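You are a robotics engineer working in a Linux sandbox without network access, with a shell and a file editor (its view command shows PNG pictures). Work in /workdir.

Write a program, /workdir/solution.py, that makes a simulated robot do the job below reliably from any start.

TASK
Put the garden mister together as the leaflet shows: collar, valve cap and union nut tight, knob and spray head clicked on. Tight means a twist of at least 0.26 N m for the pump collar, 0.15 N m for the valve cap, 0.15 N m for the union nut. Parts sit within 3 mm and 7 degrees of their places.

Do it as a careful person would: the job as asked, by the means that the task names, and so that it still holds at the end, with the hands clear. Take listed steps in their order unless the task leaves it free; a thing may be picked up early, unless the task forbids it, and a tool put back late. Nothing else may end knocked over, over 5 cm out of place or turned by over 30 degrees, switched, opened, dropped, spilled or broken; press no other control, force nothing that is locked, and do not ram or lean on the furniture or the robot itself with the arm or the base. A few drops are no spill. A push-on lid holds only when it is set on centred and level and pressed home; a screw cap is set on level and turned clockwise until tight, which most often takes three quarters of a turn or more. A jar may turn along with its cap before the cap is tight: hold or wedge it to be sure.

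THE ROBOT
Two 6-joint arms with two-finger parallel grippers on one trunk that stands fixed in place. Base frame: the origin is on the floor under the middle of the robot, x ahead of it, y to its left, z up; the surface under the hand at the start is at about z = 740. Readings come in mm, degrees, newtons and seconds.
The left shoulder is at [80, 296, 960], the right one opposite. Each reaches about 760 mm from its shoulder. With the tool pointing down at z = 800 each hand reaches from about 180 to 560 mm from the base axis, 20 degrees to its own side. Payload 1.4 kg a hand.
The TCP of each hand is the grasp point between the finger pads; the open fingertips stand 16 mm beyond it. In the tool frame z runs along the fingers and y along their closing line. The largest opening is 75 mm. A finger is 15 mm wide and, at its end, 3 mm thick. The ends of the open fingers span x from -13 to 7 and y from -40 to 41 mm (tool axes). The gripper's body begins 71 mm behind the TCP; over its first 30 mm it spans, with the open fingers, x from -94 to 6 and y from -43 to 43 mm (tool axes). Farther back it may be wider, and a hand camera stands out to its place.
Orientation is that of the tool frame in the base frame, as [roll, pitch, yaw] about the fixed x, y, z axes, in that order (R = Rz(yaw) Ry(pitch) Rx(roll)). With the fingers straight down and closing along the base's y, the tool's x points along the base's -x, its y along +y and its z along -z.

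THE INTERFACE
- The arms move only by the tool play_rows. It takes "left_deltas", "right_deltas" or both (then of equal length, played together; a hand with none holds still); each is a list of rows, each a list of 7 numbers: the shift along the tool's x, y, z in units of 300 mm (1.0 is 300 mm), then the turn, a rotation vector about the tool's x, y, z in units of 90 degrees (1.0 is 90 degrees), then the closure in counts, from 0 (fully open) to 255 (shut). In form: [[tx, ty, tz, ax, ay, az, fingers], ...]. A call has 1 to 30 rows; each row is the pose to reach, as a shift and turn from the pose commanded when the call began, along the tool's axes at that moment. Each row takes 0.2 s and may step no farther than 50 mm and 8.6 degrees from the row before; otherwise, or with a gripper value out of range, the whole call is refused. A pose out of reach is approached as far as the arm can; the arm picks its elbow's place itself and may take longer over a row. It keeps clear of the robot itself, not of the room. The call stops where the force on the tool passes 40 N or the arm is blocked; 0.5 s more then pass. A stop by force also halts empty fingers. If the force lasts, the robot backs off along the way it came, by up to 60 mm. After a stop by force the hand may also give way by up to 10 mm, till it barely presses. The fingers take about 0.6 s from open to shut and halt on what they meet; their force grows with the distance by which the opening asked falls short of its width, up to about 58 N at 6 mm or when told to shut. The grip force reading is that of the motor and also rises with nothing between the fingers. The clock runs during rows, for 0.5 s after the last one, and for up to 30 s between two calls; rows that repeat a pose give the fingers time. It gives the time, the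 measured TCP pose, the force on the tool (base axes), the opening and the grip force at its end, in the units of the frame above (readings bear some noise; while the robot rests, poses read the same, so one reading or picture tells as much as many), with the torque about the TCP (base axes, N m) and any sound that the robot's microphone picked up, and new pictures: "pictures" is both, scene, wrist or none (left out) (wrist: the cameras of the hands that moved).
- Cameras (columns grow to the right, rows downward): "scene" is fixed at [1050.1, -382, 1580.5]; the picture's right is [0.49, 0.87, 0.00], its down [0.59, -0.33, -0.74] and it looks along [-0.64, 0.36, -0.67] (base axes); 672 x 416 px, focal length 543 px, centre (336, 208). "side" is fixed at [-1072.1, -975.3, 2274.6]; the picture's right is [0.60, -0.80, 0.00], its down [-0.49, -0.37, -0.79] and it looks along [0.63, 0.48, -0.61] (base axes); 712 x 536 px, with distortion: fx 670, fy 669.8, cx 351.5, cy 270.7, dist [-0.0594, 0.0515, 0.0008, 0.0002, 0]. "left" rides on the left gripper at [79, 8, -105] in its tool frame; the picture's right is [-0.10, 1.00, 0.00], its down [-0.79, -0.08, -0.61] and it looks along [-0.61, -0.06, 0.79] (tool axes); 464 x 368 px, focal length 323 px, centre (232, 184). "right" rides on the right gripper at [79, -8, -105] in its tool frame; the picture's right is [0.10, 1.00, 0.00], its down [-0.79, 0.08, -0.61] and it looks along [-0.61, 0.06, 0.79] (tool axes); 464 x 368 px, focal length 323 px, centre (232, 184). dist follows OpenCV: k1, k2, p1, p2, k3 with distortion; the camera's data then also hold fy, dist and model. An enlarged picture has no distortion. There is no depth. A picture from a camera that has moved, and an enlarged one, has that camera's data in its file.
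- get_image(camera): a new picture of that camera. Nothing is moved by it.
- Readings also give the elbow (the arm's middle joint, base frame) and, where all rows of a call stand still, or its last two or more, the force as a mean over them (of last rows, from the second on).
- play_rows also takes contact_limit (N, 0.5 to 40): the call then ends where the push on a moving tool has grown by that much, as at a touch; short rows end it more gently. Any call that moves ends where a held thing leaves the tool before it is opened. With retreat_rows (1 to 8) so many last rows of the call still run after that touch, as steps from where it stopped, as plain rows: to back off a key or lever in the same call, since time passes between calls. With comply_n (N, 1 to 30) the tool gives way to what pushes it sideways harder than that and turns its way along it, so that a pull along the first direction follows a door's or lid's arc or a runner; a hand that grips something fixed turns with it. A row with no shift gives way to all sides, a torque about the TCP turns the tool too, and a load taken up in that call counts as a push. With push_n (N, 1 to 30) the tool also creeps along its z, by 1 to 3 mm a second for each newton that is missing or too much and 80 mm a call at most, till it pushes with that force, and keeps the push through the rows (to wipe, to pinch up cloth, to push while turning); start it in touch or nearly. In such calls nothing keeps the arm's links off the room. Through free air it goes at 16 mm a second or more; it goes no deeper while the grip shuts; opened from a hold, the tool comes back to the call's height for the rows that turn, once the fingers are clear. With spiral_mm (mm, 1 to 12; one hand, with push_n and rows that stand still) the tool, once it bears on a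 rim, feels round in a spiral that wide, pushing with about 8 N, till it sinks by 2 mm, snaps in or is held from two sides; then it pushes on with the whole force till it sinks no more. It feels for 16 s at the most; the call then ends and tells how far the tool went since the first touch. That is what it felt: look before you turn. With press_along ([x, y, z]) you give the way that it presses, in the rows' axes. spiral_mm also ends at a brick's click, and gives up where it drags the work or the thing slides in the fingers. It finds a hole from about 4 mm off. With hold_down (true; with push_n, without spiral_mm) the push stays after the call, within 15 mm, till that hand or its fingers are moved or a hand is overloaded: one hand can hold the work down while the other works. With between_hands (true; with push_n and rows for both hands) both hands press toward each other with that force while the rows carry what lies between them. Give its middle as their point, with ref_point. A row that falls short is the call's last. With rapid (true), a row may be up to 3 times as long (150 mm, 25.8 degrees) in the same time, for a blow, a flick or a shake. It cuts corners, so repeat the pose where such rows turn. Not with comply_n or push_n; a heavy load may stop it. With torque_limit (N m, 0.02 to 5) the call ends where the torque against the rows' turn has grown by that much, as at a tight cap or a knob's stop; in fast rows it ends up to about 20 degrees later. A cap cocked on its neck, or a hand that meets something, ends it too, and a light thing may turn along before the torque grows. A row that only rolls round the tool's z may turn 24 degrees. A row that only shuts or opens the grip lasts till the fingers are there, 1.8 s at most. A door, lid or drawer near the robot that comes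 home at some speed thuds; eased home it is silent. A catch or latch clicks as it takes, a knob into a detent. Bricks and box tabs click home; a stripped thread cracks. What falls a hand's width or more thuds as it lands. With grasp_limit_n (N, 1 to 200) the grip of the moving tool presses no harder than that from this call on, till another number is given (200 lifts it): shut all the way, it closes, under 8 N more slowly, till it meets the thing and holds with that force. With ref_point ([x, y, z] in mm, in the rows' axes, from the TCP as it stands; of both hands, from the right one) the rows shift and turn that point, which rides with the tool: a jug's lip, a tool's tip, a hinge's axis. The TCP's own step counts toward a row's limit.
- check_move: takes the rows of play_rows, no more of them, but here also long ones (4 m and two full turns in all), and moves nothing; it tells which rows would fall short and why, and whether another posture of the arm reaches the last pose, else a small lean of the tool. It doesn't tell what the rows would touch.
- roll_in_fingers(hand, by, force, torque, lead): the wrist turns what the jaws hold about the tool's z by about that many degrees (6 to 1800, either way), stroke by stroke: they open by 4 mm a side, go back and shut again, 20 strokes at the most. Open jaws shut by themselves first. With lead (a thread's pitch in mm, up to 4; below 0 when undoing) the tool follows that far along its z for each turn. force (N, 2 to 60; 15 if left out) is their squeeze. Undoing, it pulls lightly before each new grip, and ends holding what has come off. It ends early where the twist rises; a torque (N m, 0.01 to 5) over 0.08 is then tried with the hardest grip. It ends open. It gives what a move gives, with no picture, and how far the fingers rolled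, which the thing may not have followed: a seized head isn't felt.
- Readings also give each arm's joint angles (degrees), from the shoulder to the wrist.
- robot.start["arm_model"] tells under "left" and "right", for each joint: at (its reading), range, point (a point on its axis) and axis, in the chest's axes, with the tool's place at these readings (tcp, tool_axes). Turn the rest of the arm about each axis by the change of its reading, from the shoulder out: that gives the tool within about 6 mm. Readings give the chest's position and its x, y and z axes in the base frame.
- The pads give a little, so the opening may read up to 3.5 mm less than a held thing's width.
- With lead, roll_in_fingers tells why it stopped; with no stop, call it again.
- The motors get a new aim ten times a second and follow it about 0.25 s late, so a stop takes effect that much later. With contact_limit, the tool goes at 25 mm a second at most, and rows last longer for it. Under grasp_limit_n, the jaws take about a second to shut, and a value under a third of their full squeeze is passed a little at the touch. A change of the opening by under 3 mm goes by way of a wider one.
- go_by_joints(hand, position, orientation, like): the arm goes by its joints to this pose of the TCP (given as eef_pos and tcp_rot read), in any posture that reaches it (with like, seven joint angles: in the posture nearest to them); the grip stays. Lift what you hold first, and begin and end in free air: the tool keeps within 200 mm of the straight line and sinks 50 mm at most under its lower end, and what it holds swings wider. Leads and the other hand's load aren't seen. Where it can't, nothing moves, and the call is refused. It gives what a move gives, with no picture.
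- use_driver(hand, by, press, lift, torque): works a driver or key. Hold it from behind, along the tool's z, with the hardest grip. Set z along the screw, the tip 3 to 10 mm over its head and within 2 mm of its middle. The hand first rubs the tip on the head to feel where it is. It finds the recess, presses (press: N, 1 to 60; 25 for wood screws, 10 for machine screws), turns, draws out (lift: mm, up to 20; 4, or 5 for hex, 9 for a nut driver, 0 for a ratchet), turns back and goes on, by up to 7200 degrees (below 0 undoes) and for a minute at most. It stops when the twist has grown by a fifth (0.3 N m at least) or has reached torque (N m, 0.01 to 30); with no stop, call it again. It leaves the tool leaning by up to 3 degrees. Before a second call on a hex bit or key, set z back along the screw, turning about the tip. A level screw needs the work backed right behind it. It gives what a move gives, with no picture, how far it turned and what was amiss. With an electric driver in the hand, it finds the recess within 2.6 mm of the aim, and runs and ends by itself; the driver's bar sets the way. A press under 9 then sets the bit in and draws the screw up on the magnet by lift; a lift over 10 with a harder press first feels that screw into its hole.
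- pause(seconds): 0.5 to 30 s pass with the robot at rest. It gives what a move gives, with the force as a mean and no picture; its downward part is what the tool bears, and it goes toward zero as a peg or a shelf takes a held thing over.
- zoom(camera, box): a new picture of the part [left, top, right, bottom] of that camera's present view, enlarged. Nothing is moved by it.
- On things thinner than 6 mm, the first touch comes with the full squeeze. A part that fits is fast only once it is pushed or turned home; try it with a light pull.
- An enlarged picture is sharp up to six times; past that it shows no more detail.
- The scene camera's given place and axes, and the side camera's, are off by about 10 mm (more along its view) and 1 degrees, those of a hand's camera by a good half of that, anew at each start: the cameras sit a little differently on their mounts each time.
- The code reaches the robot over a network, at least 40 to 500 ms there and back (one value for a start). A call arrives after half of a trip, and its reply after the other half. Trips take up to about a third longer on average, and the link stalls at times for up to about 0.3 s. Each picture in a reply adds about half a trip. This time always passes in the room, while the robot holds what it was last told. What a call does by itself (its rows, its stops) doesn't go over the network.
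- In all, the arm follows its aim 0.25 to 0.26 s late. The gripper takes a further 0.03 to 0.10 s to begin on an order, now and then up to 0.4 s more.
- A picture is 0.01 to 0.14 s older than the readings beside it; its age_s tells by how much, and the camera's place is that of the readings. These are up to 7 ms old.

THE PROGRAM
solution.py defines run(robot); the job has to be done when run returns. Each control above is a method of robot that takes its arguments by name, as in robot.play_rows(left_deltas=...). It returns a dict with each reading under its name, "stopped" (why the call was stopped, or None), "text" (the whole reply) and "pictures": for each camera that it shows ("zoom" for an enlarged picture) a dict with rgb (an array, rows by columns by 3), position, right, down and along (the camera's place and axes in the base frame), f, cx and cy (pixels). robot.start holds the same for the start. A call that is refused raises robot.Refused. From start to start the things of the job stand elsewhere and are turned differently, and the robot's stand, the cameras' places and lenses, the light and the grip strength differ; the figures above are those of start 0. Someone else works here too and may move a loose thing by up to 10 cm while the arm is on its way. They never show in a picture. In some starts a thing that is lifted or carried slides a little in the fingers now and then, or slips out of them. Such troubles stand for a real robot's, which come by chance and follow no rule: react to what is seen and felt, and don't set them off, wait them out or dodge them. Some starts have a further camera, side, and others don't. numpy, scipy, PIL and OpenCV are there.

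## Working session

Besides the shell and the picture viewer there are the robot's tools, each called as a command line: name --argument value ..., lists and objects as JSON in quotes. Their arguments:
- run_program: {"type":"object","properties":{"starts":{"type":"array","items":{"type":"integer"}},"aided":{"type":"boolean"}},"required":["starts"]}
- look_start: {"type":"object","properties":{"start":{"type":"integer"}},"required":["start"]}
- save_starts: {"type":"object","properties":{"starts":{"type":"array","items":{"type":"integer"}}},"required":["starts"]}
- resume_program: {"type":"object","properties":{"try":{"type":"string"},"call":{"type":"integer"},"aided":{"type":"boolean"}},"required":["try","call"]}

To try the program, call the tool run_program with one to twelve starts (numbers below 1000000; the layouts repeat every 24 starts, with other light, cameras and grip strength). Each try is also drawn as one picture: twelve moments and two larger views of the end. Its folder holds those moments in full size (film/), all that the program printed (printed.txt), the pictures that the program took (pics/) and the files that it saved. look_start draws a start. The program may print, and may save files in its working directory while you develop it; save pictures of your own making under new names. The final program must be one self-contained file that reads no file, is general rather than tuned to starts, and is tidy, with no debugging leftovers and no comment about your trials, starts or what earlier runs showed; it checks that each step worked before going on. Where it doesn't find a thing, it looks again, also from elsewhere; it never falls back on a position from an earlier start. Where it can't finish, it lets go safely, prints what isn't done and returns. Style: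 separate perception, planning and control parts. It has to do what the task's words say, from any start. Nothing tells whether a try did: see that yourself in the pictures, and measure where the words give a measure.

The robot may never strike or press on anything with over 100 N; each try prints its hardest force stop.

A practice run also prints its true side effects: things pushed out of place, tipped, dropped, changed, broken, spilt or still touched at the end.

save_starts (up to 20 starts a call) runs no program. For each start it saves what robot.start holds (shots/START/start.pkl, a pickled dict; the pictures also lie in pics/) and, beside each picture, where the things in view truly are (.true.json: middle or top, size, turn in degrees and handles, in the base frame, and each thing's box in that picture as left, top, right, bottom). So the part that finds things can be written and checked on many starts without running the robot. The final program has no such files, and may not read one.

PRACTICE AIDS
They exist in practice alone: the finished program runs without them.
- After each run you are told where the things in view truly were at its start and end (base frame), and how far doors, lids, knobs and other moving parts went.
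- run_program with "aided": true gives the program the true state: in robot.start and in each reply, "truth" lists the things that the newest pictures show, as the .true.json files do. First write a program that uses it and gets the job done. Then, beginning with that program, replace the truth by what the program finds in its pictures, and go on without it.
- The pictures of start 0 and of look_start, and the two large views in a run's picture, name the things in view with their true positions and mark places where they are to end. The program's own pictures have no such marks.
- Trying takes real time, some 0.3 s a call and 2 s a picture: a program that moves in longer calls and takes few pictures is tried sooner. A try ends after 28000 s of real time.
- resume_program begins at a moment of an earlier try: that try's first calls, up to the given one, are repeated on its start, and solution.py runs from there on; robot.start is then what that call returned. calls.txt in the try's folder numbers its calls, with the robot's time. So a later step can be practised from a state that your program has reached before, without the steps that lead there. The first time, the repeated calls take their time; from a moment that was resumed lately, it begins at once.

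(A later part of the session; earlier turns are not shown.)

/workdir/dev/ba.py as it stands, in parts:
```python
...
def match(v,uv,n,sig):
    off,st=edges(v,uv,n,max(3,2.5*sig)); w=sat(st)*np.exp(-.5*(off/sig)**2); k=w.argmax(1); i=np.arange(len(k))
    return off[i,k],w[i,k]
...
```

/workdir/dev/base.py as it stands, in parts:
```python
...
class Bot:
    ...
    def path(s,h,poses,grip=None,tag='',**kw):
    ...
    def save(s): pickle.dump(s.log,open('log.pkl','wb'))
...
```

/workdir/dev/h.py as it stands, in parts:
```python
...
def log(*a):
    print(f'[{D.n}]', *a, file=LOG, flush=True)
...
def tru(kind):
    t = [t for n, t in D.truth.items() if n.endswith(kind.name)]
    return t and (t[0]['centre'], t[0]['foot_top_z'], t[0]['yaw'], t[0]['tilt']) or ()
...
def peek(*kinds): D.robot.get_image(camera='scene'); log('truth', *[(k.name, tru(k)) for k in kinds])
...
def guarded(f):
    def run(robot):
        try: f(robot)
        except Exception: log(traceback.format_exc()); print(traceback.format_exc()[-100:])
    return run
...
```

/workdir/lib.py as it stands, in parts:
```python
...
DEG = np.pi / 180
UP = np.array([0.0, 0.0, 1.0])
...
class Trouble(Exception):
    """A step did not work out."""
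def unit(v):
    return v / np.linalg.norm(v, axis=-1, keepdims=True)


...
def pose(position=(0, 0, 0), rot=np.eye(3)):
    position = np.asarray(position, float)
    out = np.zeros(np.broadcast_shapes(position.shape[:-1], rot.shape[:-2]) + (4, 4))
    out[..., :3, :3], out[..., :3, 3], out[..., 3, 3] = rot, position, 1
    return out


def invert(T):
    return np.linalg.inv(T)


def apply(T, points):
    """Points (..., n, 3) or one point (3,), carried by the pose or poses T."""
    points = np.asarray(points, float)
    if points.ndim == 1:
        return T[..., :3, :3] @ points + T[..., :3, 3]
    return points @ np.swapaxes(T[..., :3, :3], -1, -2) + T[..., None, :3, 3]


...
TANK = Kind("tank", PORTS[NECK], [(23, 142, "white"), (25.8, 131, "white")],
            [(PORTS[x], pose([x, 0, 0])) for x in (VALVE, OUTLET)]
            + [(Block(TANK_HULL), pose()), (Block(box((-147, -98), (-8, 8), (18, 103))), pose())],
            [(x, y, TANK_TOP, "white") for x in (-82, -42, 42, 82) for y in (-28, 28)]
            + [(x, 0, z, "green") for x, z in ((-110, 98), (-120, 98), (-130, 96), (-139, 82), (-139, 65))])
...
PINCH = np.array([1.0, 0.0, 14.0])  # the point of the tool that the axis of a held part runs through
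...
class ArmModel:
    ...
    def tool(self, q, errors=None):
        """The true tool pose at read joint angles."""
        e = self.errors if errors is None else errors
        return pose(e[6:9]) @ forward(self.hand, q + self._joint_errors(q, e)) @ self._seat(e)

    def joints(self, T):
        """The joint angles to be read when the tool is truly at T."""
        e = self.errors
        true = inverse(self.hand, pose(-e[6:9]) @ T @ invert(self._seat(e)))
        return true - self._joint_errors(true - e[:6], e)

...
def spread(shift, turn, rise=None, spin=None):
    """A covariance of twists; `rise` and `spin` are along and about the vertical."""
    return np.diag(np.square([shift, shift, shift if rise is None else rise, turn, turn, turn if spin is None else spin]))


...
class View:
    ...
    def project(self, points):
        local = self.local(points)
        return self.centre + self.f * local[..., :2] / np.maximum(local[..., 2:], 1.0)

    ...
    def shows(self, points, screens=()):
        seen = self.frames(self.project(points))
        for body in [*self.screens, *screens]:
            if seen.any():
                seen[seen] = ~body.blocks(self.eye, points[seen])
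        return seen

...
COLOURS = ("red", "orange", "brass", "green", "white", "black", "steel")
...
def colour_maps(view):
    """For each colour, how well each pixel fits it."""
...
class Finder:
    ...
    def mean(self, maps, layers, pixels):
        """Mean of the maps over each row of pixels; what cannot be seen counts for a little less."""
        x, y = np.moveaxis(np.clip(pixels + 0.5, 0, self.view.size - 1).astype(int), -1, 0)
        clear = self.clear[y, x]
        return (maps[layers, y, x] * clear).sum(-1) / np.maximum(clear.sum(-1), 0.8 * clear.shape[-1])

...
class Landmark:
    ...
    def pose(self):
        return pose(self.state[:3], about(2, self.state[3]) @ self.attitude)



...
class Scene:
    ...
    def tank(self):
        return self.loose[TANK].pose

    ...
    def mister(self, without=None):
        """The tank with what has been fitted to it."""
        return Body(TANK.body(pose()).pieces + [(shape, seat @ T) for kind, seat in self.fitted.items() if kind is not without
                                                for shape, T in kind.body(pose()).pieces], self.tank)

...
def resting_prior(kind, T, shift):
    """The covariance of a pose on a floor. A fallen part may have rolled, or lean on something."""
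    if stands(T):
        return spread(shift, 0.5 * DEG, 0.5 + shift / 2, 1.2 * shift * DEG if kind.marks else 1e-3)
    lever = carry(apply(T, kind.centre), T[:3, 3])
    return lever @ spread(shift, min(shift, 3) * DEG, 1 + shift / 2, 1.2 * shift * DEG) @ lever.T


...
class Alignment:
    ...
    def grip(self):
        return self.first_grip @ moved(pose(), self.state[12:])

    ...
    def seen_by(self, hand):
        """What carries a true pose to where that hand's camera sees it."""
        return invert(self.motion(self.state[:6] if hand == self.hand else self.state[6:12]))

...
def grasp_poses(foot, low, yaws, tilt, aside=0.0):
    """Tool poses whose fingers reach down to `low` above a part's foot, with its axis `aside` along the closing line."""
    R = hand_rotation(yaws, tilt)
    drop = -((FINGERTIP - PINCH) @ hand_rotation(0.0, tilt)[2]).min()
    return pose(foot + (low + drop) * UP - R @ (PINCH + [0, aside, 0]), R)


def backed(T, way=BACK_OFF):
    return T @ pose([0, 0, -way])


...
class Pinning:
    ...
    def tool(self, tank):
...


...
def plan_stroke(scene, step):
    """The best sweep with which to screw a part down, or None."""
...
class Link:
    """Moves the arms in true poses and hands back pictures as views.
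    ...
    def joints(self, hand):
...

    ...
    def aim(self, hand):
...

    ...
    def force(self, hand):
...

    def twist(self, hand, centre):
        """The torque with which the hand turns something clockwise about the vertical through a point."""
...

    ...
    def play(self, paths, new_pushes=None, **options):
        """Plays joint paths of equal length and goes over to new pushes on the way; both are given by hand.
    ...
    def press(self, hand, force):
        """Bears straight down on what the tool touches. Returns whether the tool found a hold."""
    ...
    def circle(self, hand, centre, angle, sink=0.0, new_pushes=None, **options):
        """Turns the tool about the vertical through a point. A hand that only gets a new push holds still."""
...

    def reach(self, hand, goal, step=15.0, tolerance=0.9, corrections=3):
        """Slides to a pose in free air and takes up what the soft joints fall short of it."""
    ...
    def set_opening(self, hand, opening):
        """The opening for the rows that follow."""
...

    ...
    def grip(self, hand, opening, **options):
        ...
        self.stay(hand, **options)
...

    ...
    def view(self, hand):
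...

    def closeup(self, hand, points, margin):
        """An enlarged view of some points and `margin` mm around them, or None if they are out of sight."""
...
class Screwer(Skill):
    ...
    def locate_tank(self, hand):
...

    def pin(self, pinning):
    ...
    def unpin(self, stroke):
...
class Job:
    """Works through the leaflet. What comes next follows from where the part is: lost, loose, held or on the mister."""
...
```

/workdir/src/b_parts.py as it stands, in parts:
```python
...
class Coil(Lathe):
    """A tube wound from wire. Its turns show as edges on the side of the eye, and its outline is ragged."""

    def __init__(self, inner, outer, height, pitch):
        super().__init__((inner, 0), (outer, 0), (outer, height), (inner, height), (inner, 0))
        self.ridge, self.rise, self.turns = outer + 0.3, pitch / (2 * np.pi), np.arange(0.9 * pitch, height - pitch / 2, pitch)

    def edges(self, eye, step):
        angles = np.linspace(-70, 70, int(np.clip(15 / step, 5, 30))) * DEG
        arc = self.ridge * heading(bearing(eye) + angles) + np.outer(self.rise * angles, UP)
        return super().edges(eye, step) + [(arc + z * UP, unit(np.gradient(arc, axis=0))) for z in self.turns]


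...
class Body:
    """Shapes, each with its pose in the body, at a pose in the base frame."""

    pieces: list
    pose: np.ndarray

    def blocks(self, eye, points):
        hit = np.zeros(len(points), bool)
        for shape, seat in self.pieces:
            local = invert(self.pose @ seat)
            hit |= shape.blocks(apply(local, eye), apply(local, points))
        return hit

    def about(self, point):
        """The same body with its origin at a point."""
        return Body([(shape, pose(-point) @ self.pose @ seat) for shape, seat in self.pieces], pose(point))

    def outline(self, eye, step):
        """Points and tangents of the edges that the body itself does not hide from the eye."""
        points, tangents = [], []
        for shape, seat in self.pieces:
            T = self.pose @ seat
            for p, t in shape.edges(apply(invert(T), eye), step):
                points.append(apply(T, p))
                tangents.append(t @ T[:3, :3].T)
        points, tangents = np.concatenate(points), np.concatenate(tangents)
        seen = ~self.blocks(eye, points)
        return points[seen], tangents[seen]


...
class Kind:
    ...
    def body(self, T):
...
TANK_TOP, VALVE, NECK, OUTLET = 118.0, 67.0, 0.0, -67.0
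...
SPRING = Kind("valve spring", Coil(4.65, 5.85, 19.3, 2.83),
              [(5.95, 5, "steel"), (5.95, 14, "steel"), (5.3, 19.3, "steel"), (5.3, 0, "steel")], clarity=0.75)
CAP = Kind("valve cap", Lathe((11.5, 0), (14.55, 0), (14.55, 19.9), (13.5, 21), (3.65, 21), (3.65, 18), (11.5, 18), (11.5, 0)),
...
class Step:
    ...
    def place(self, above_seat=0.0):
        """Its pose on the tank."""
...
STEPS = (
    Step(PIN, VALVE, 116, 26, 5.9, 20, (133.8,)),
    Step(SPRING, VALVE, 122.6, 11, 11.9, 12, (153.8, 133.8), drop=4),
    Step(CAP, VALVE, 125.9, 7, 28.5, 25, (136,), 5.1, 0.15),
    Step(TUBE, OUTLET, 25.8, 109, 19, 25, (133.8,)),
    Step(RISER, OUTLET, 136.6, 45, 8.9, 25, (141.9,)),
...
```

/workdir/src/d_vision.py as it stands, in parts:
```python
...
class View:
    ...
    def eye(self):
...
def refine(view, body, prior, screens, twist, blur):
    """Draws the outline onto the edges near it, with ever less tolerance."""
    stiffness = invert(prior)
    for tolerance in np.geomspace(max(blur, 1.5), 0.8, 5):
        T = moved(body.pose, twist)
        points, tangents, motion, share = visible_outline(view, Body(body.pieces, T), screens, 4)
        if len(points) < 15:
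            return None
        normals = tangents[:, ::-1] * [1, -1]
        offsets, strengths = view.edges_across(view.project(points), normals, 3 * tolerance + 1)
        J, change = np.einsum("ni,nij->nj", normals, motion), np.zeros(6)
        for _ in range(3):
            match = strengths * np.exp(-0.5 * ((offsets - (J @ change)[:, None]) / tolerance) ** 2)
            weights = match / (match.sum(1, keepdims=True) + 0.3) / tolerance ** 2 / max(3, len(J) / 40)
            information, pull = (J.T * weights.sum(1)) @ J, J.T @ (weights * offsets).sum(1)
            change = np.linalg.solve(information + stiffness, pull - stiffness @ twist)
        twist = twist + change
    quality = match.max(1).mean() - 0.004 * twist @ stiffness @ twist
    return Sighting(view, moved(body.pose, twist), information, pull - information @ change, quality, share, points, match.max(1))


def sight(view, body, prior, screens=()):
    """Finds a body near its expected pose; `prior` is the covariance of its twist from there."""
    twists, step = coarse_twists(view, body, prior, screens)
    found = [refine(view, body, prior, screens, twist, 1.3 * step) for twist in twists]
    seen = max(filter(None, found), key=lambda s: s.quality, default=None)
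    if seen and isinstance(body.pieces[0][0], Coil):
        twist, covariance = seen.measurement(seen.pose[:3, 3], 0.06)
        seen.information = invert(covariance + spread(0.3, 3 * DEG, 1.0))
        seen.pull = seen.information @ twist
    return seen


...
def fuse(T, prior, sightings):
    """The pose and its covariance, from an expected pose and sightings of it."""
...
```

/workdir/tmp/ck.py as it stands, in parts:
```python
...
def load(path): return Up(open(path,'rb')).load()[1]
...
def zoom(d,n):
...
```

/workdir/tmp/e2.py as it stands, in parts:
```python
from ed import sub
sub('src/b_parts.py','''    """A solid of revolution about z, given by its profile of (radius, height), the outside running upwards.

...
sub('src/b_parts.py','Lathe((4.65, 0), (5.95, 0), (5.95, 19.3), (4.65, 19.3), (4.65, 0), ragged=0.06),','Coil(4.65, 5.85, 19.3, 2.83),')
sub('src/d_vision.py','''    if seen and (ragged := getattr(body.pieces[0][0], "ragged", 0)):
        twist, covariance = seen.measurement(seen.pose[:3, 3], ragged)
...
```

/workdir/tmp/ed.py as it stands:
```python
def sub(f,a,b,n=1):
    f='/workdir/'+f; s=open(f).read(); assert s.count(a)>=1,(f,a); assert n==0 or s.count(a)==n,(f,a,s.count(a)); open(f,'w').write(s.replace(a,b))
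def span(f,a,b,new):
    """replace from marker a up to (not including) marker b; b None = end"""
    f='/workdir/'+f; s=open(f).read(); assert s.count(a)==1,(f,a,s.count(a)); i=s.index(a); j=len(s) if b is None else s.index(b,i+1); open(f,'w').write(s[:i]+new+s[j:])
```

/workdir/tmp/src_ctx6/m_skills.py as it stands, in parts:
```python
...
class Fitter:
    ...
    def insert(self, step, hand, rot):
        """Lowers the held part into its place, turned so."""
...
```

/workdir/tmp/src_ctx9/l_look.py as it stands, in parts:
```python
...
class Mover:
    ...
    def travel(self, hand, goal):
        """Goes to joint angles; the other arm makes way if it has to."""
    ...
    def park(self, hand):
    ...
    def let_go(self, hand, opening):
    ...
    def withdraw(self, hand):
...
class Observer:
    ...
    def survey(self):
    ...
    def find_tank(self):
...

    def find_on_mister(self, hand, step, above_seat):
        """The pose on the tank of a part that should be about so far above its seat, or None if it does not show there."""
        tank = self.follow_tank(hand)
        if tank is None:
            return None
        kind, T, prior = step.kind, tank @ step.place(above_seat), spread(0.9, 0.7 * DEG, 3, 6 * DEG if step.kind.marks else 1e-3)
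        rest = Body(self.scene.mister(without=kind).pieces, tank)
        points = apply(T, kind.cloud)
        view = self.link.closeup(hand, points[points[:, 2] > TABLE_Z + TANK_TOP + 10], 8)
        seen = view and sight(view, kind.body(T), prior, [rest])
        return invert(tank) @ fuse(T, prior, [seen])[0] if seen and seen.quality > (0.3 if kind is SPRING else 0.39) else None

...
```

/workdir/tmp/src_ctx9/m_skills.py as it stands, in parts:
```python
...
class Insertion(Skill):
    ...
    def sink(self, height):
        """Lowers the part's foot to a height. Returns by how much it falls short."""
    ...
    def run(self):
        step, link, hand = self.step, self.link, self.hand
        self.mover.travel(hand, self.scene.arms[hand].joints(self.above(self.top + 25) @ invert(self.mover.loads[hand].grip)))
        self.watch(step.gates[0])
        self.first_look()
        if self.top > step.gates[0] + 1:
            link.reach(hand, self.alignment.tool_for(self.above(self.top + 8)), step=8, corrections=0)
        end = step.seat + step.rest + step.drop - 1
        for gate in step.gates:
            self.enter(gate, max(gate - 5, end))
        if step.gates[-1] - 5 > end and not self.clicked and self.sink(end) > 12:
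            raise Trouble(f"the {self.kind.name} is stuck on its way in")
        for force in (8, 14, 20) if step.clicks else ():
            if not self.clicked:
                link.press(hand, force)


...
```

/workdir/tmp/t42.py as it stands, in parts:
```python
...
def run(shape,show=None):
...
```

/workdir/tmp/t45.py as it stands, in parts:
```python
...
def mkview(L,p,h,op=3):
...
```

```bash
cd /workdir/tmp; cat > e3.py <<'EOF'
from ed import sub
sub('src/d_vision.py','''    stiffness = invert(prior)
    for tolerance in np.geomspace(max(blur, 1.5), 0.8, 5):''','''    stiffness, finest = invert(prior), max(0.8, body.ragged * 0.18 * view.f / np.linalg.norm(body.pose[:3, 3] - view.eye))
    for tolerance in np.geomspace(max(blur, 1.5, finest), finest, 5):''')
sub('src/d_vision.py','''    if seen and isinstance(body.pieces[0][0], Coil):''','''    if seen and body.ragged:''')
sub('src/d_vision.py','''    """Finds a body near its expected pose; `prior` is the covariance of its twist from there."""''','''    """Finds a body near its expected pose; `prior` is the covariance of its twist from there.

    A ragged outline tells little of how far away the body is, or how it leans.
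    """''')
sub('src/b_parts.py','''    pieces: list
    pose: np.ndarray

''','''    pieces: list
    pose: np.ndarray

    @property
    def ragged(self):
        return isinstance(self.pieces[0][0], Coil)

''')
sub('src/b_parts.py','on the side of the eye, and its outline is ragged."""','on the side of the eye."""')
EOF
python3 e3.py; cd ..; ./build.sh dev/h.py dev/x9.py; cd tmp; OMP_NUM_THREADS=1 python3 t46.py; cat > t47.py <<'EOF'
from t45 import *
d='/workdir/runs/036_start3'; job=load(d+'/ck_survey.pkl')
for n,p in ((128,[545.8,-291.8,742]),(131,[489.5,-185.3,742]),(136,[552.1,-296,742]),(144,[606.5,-330.4,742]),(145,[618.2,-335.8,742])):
    v=mkview(job.link,zoom(d,n),'right'); s=sight(v,SPRING.body(pose(p)),resting_prior(SPRING,pose(p),5)); print('F',n,round(s.quality,2))
for n,p,y in ((129,[554.1,-293.7,748],148),(137,[551.9,-296,748],146),(146,[616.4,-334.9,748],146),(173,[543.2,-253.5,748],88),(132,[491.1,-182.6,748],118)):
    v=mkview(job.link,zoom(d,n),'right'); T=pose(p,about(2,y*DEG)@about(1,np.pi/2))@pose(-SPRING.centre); s=sight(v,SPRING.body(T),resting_prior(SPRING,T,4)); print('L',n,round(s.quality,2),round(s.weak_side,2),apply(fuse(T,resting_prior(SPRING,T,4),[s])[0],SPRING.centre))
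EOF
OMP_NUM_THREADS=1 python3 t47.py; cat > t43.py <<'EOF'
from t42 import *
run(SPRING.shape,'v.png')
EOF
OMP_NUM_THREADS=1 python3 t43.py
```

```text
035_start1 T47 0.58 z2.6>0.56 z-1.5 | T88 0.41 z-4.1>0.57 z-0.1 | T90 0.38 z0.0>0.61 z-0.1
035_start10 T51 0.48 z1.7>0.56 z1.6
035_start3 T48 0.56 z1.3>0.47 z-2.8 | T86 0.38 z-3.2>0.51 z0.5 | T88 0.37 z-2.5>0.53 z-1.5
035_start5 T50 0.58 z0.8>0.59 z1.9
036_start1 T46 0.58 z1.3>0.55 z-1.8 | T84 0.43 z-4.6>0.57 z-0.3 | T86 0.37 z-1.9>0.60 z-3.6
036_start2 T46 0.56 z3.3>0.60 z3.1 | T76 0.44 z2.7>0.59 z2.7 | T78 0.40 z-1.0>0.57 z2.3
036_start3 T50 0.58 z1.2>0.47 z-3.2 | T104 0.43 z-3.2>0.56 z0.6 | T106 0.36 z-3.9>0.52 z-3.2
036_start5 T49 0.58 z2.4>0.59 z2.4 | T85 0.36 z5.8>0.53 z2.9 | T87 0.31 z6.4>0.55 z5.8 | T89 0.39 z6.9>0.56 z6.4
F 128 0.35
F 131 0.25
F 136 0.33
F 144 0.33
F 145 0.33
L 129 0.41 0.33 [ 554.7 -291.   748.5]
L 137 0.42 0.4 [ 554.7 -292.5  748.8]
L 146 0.5 0.3 [ 618.7 -331.1  748.7]
L 173 0.56 0.44 [ 544.9 -253.8  747.7]
L 132 0.21 0.12 [ 489.8 -183.   747.7]
035_start1 103 [-4.3 -3.5 -3. ] [[0.53, 0.59, 0.6], [0.62, 0.59, 0.57]]
035_start3 120 [-5.3 -4.9 -3.1] [[0.65, 0.63, 0.55], [0.61, 0.59, 0.49]]
036_start1 97 [-9.4 -8.9 -9.1] [[0.62, 0.6, 0.61], [0.63, 0.61, 0.64]]
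036_start2 91 [-2.8 -1.4 -0.8] [[0.58, 0.56, 0.54], [0.64, 0.62, 0.61]]
036_start5 101 [-4.9 -4.3 -3.6] [[0.52, 0.52, 0.53], [0.59, 0.56, 0.56]]
036_start5 126 [-2.1 -2.2 -1.4] [[0.52, 0.53, 0.52], [0.69, 0.61, 0.67]]
spread 1.34 max 2.2 mean -4.2 sd 2.5 own q 0.57 miss 0.00 helper q 0.60 miss 0.00
```

```bash
cd /workdir/tmp; cat > e4.py <<'EOF'
from ed import sub
sub('src/b_parts.py','(5.3, 0, "steel")], clarity=0.75)','(5.3, 0, "steel")], clarity=0.85)')
sub('src/l_look.py','''        kind, T, prior = step.kind, tank @ step.place(above_seat), spread(0.9, 0.7 * DEG, 3, 6 * DEG if step.kind.marks else 1e-3)
''','''        kind, T, prior = step.kind, tank @ step.place(above_seat), spread(0.9, 0.7 * DEG, 3, 6 * DEG if step.kind.marks else 1e-3)
        if kind is SPRING and not self.spring_is_around_pin(hand, tank):
            T, prior = tank @ step.place(11), spread(4, 3 * DEG, 2, 1e-3)
''')
sub('src/l_look.py','seen.quality > (0.3 if kind is SPRING else 0.39) else','seen.quality > 0.39 else')
sub('src/l_look.py','''    def find_on_mister(self''','''    def spring_is_around_pin(self, hand, tank):
        """Whether the red pin shows above the spring and is hidden lower down."""
        points = apply(tank, [VALVE, 0, 0] + np.outer(np.r_[133:138:0.25, 147:150:0.15], UP))
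        view = self.link.closeup(hand, points, 12)
        if not view or not view.shows(points).all():
            return True
        x, y = view.project(points).round().astype(int).T
        low, high = np.array_split(colour_maps(view)[COLOURS.index("red"), y, x], 2)
        return low.mean() < 0.7 < high.mean()

    def find_on_mister(self''')
sub('src/m_skills.py','''        if step.gates[-1] - 5 > end and not self.clicked and self.sink(end) > 12:
            raise Trouble(f"the {self.kind.name} is stuck on its way in")
''','''        short, tank = self.sink(end) if step.gates[-1] - 5 > end and not self.clicked else 0, self.scene.tank
        if short > 12:
            raise Trouble(f"the {self.kind.name} is stuck on its way in")
        if short > 3 and self.kind is SPRING and not self.observer.spring_is_around_pin(hand, self.alignment.seen_by(hand) @ tank):
            raise Trouble("the valve spring has missed the pin")
''')
EOF
python3 e4.py; cd ..; ./build.sh dev/h.py dev/x9.py; cd tmp; cat > t48.py <<'EOF'
from t45 import *
ims=[]
for d in sorted(glob.glob('/workdir/runs/03[56]_*')):
    for l in open(d+'/log.txt'):
        m=re.match(r'\[(\d+)\] inspect (\w+) tank \[([^\]]+)\].*\[([^\]]+)\]',l)
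        if m: last=m
        m=re.match(r'\[(\d+)\] SEAT valve spring.*true (\S+)',l)
        if not m or not os.path.exists(d+'/ck_spring.pkl'): continue
        job=load(d+'/ck_spring.pkl'); n=int(m[1]); h=last[2]
        try: v=mkview(job.link,zoom(d,n),h,20); v0=mkview(job.link,zoom(d,n-1),h,20)
        except Exception: continue
        close=spread(4,.4*DEG,1.5,3*DEG); s=sight(v0,Body(job.scene.mister().pieces,job.scene.tank),close); tank=fuse(job.scene.tank,close,[s])[0]
        points = apply(tank, [VALVE, 0, 0] + np.outer(np.r_[133:138:0.25, 147:150:0.15], UP)); x,y=v.project(points).round().astype(int).T
        low,high=np.array_split(colour_maps(v)[0,np.clip(y,0,367),np.clip(x,0,463)],2); out=[]
        for up,pr in ((0,spread(.9,.7*DEG,3,1e-3)),(11,spread(4,3*DEG,2,1e-3))):
            T=tank@STEPS[1].place(up); s=sight(v,SPRING.body(T),pr,[Body(job.scene.mister(without=SPRING).pieces,tank)]); out+=[round(s.quality,2),(invert(tank)@fuse(T,pr,[s])[0])[:3,3]-STEPS[1].place()[:3,3]]
        print(d[14:],n,m[2],f'low {low.mean():.2f} high {high.mean():.2f}',*out)
        im=v.picture['rgb'].copy(); im[np.clip(y,0,367),np.clip(x,0,463)]=(0,255,0); ims.append(im[::-1,::-1])
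Image.fromarray(np.hstack(ims)).save('v.png')
EOF
OMP_NUM_THREADS=1 python3 t48.py
```

```text
035_start1 140 0.4 low 0.20 high 1.00 0.58 [-0.4 -0.   0.5] 0.46 [ 1.1 -6.2  8.2]
035_start3 149 0.4 low 0.52 high 1.00 0.64 [-0.  -0.4  0.9] 0.58 [ 4.   1.3 10.2]
035_start5 614 -4.6 low 1.00 high 1.00 0.36 [ 0.7  0.5 -4.2] 0.33 [-3.6 -0.9 10.6]
036_start1 159 0.4 low 0.27 high 1.00 0.58 [ 0.2 -0.  -1.2] 0.38 [ 2.8 -8.4  7.6]
036_start2 139 0.4 low 0.29 high 1.00 0.64 [0.3 0.1 0.6] 0.41 [ 2.  -8.8  8. ]
036_start5 170 11.4 low 0.01 high 0.00 0.58 [-0.4  0.4 -0.9] 0.62 [ 0.   1.9 10.2]
```

```bash
cd /workdir; python3 - <<'EOF'
import sys; sys.path.insert(0,'tmp')
from ed import sub
sub('src/l_look.py','return low.mean() < 0.7 < high.mean()','return low.mean() < 0.85 and high.mean() > 0.6')
EOF
cat > dev/x10.py <<'EOF'
# holding the tank: the neck is gripped in place of a tight collar
def trial(job, tag, spots, force, mode):
    global PINNING_SPOTS, PINNING_FORCE
    PINNING_SPOTS, PINNING_FORCE = np.array(spots, float), force
    link, scene, S, step = job.link, job.scene, job.screwer, STEPS[10]
    stroke = plan_stroke(scene, step); hand, helper = stroke.hand, stroke.pinning.hand
    log('TRIAL', tag, hand, 'tilt', round(stroke.tilt / DEG), 'yaws', round(stroke.first_yaw / DEG), round(stroke.last_yaw / DEG), 'pin', stroke.pinning.spot, round(stroke.pinning.yaw / DEG), round(stroke.pinning.tilt / DEG), round(stroke.score, 2))
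    job.mover.park(hand); link.set_opening(helper, 0); S.keep_pinned = lambda h: link.press(h, force)
    try:
        S.pin(stroke.pinning)
        at = lambda tank: grasp_poses(apply(tank, [0, 0, 127]), 0, stroke.first_yaw - 10 * DEG, stroke.tilt)
        link.set_opening(hand, 68); job.mover.travel(hand, scene.arms[hand].joints(backed(at(scene.tank))))
        link.reach(hand, at(S.locate_tank(hand)), step=12); link.grip(hand, 0, grasp_limit_n=45); peek(TANK)
        centre = apply(link.tool(hand), PINCH); h0 = apply(link.tool(helper), PINCH); lever = (h0 - centre) * [1, 1, 0]; across = unit(np.cross(UP, lever)); out = unit(lever)
        log('   drift', link.tool(helper)[:3, 3] - link.aim(helper)[:3, 3], 'lever', round(np.linalg.norm(lever)))
        brace, res, extra = np.zeros(3), 0.0, 0.0
        for i in range(9):
            want = {'none': 0, 'brace': 900 * res / np.linalg.norm(lever), 'ramp': 1.0 * i + 1}[mode]
            more = want * across - brace
            pushes = {hand: link.pushes[hand] + (-4 * UP if i == 0 else 0), helper: link.pushes[helper]}
            whole = link.circle(hand, centre, -2.5 * DEG, 0, {hand: pushes[hand] - more, helper: pushes[helper] + more}, torque_limit=2.0)
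            brace = (brace + more) * whole; tw = Link.twist(link, hand, centre); res = max(tw - 0.06, 0); peek(TANK)
            dh, dp = apply(link.tool(hand), PINCH) - centre, apply(link.tool(helper), PINCH) - h0
            log(f' T {i} brace {want:.1f} twist {tw:.2f} hand d {dh @ across:.1f} F {link.force(hand) @ across:.1f} | pin d {dp @ across:.1f} {dp @ out:.1f} {dp[2]:.1f} F {link.force(helper) @ across:.1f} {link.force(helper) @ out:.1f} {link.force(helper)[2]:.1f} | tank', tru(TANK)[0][:2], tru(TANK)[2])
            if tw > 0.7 or not whole: break
        link.play({hand: np.linspace(link.aims[hand], link.joints(hand), 4), helper: np.tile(link.aims[helper], (4, 1))}, {hand: np.zeros(3), helper: link.pushes[helper] - brace})
        job.mover.let_go(hand, 70); job.mover.withdraw(hand)
    finally:
        S.unpin(stroke)
    job.observer.find_tank()
def run(robot):
    job = Job(robot); job.observer.survey()
    wrong, right = [(-73, -28, 118), (73, 28, 118)], [(-71, 23, 118), (71, -23, 118)]
    for a in (('wrong15brace', wrong, 15, 'brace'), ('right15brace', right, 15, 'brace'), ('wrong28none', wrong, 28, 'none'), ('right25ramp', right, 25, 'ramp')):
        try: trial(job, *a)
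        except Exception: log(traceback.format_exc()[-400:])
run = guarded(run)
EOF
./build.sh dev/h.py dev/x10.py
```

```text
(no output)
```

run_program --starts '[1,2,5]' --aided true

```text
start 1: the program ran to its end; ended at 495 s after 243 calls; force stops 0; side effects: none; picture: runs/037_start1/film.png
truly, at the start (base frame, mm): garden mister tank middle [585.0, -3.0, 811.0], turned -78.0 degrees; neck seal middle [373.0, 171.0, 744.0], turned -173.0 degrees; pump barrel middle [426.0, 275.0, 794.0], turned -87.0 degrees; pump plunger middle [396.0, 104.0, 808.0], turned 147.0 degrees; guide bush middle [612.0, 498.0, 752.0], turned -20.0 degrees; valve pin middle [433.0, -66.0, 759.0], turned -114.0 degrees; valve spring middle [445.0, -171.0, 754.0], turned 118.0 degrees; dip tube middle [635.0, -220.0, 802.0], turned -90.0 degrees; riser pipe middle [451.0, 122.0, 777.0], turned -14.0 degrees; pump collar middle [407.0, 435.0, 759.0], turned -46.0 degrees; pump knob middle [490.0, 190.0, 755.0], turned -111.0 degrees; valve cap middle [379.0, 13.0, 751.0], turned 139.0 degrees; union nut middle [528.0, -482.0, 753.0], turned -30.0 degrees; spray head middle [803.0, -273.0, 755.0], turned -150.0 degrees; parts tray middle [535.0, -290.0, 757.0], turned -90.0 degrees; parts tray middle [535.0, 340.0, 746.0], turned -90.0 degrees
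truly, at the end (base frame, mm): garden mister tank middle [599.0, 13.0, 811.0], turned -152.0 degrees; neck seal middle [373.0, 171.0, 744.0], turned -173.0 degrees; pump barrel middle [426.0, 275.0, 794.0], turned -87.0 degrees; pump plunger middle [396.0, 104.0, 808.0], turned 147.0 degrees; guide bush middle [612.0, 498.0, 752.0], turned -20.0 degrees; valve pin middle [433.0, -66.0, 759.0], turned -114.0 degrees; valve spring middle [445.0, -171.0, 754.0], turned 118.0 degrees; dip tube middle [635.0, -220.0, 802.0], turned -90.0 degrees; riser pipe middle [451.0, 122.0, 777.0], turned -14.0 degrees; pump collar middle [407.0, 435.0, 759.0], turned -46.0 degrees; pump knob middle [490.0, 190.0, 755.0], turned -111.0 degrees; valve cap middle [379.0, 13.0, 751.0], turned 139.0 degrees; union nut middle [528.0, -482.0, 753.0], turned -30.0 degrees; spray head middle [803.0, -273.0, 755.0], turned -150.0 degrees; parts tray middle [535.0, -290.0, 757.0], turned -90.0 degrees; garden mister leaflet middle [873.0, -2.0, 873.0], turned -104.0 degrees

start 2: the program ran to its end; ended at 384 s after 266 calls; force stops 0; side effects: none; picture: runs/037_start2/film.png
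truly, at the start (base frame, mm): garden mister tank middle [518.0, -31.0, 811.0], turned -85.0 degrees; neck seal middle [551.0, 233.0, 748.0], turned 152.0 degrees; pump barrel middle [433.0, 473.0, 790.0], turned -135.0 degrees; pump plunger middle [391.0, 303.0, 811.0], turned 125.0 degrees; guide bush middle [336.0, -40.0, 752.0], turned -175.0 degrees; valve pin middle [358.0, -111.0, 759.0], turned -105.0 degrees; valve spring middle [385.0, -36.0, 750.0], turned 85.0 degrees; dip tube middle [585.0, -270.0, 802.0], turned -90.0 degrees; riser pipe middle [472.0, -188.0, 777.0], turned 29.0 degrees; pump collar middle [353.0, 61.0, 755.0], turned 77.0 degrees; pump knob middle [306.0, 327.0, 755.0], turned 17.0 degrees; valve cap middle [679.0, -488.0, 751.0], turned 5.0 degrees; union nut middle [482.0, -420.0, 757.0], turned 58.0 degrees; spray head middle [537.0, -416.0, 759.0], turned -157.0 degrees; parts tray middle [485.0, -340.0, 757.0], turned -90.0 degrees; parts tray middle [485.0, 290.0, 746.0], turned -90.0 degrees
truly, at the end (base frame, mm): garden mister tank middle [526.0, -17.0, 811.0], turned -145.0 degrees; neck seal middle [551.0, 233.0, 748.0], turned 152.0 degrees; pump barrel middle [433.0, 473.0, 790.0], turned -135.0 degrees; pump plunger middle [391.0, 303.0, 811.0], turned 125.0 degrees; guide bush middle [336.0, -40.0, 752.0], turned -175.0 degrees; valve pin middle [358.0, -111.0, 759.0], turned -105.0 degrees; valve spring middle [385.0, -36.0, 750.0], turned 85.0 degrees; dip tube middle [585.0, -270.0, 802.0], turned -90.0 degrees; riser pipe middle [472.0, -188.0, 777.0], turned 29.0 degrees; pump collar middle [353.0, 61.0, 755.0], turned 77.0 degrees; pump knob middle [306.0, 327.0, 755.0], turned 17.0 degrees; valve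 cap middle [679.0, -488.0, 751.0], turned 5.0 degrees; union nut middle [482.0, -420.0, 757.0], turned 58.0 degrees; spray head middle [537.0, -416.0, 759.0], turned -157.0 degrees; parts tray middle [485.0, -340.0, 757.0], turned -90.0 degrees; garden mister leaflet middle [805.0, -18.0, 873.0], turned -101.0 degrees

start 5: the program ran to its end; ended at 396 s after 247 calls; force stops 0; side effects: none; picture: runs/037_start5/film.png
truly, at the start (base frame, mm): garden mister tank middle [552.0, -38.0, 811.0], turned 74.0 degrees; neck seal middle [337.0, 277.0, 748.0], turned -16.0 degrees; pump barrel middle [615.0, 220.0, 794.0], turned -152.0 degrees; pump plunger middle [456.0, 299.0, 811.0], turned 176.0 degrees; guide bush middle [394.0, 22.0, 752.0], turned -152.0 degrees; valve pin middle [643.0, -506.0, 759.0], turned -40.0 degrees; valve spring middle [291.0, -270.0, 750.0], turned -66.0 degrees; dip tube middle [585.0, -270.0, 802.0], turned -90.0 degrees; riser pipe middle [469.0, -223.0, 781.0], turned -166.0 degrees; pump collar middle [515.0, 393.0, 759.0], turned 64.0 degrees; pump knob middle [461.0, 188.0, 759.0], turned -16.0 degrees; valve cap middle [378.0, -52.0, 751.0], turned -44.0 degrees; union nut middle [548.0, -324.0, 757.0], turned 173.0 degrees; spray head middle [406.0, -397.0, 759.0], turned 117.0 degrees; parts tray middle [485.0, -340.0, 757.0], turned -90.0 degrees; parts tray middle [473.0, 297.0, 746.0], turned -90.0 degrees
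truly, at the end (base frame, mm): garden mister tank middle [509.0, -3.0, 811.0], turned 15.0 degrees; neck seal middle [337.0, 277.0, 748.0], turned -16.0 degrees; pump barrel middle [615.0, 220.0, 794.0], turned -152.0 degrees; pump plunger middle [456.0, 299.0, 811.0], turned 176.0 degrees; guide bush middle [394.0, 22.0, 752.0], turned -152.0 degrees; valve pin middle [643.0, -506.0, 759.0], turned -40.0 degrees; valve spring middle [291.0, -270.0, 750.0], turned -66.0 degrees; dip tube middle [585.0, -270.0, 802.0], turned -90.0 degrees; riser pipe middle [469.0, -223.0, 781.0], turned -166.0 degrees; pump collar middle [515.0, 393.0, 759.0], turned 64.0 degrees; pump knob middle [461.0, 188.0, 759.0], turned -16.0 degrees; valve cap middle [378.0, -52.0, 751.0], turned -44.0 degrees; union nut middle [548.0, -324.0, 757.0], turned 173.0 degrees; spray head middle [406.0, -397.0, 759.0], turned 117.0 degrees; garden mister leaflet middle [788.0, 74.0, 873.0], turned -82.0 degrees; parts tray middle [473.0, 297.0, 746.0], turned -90.0 degrees
```

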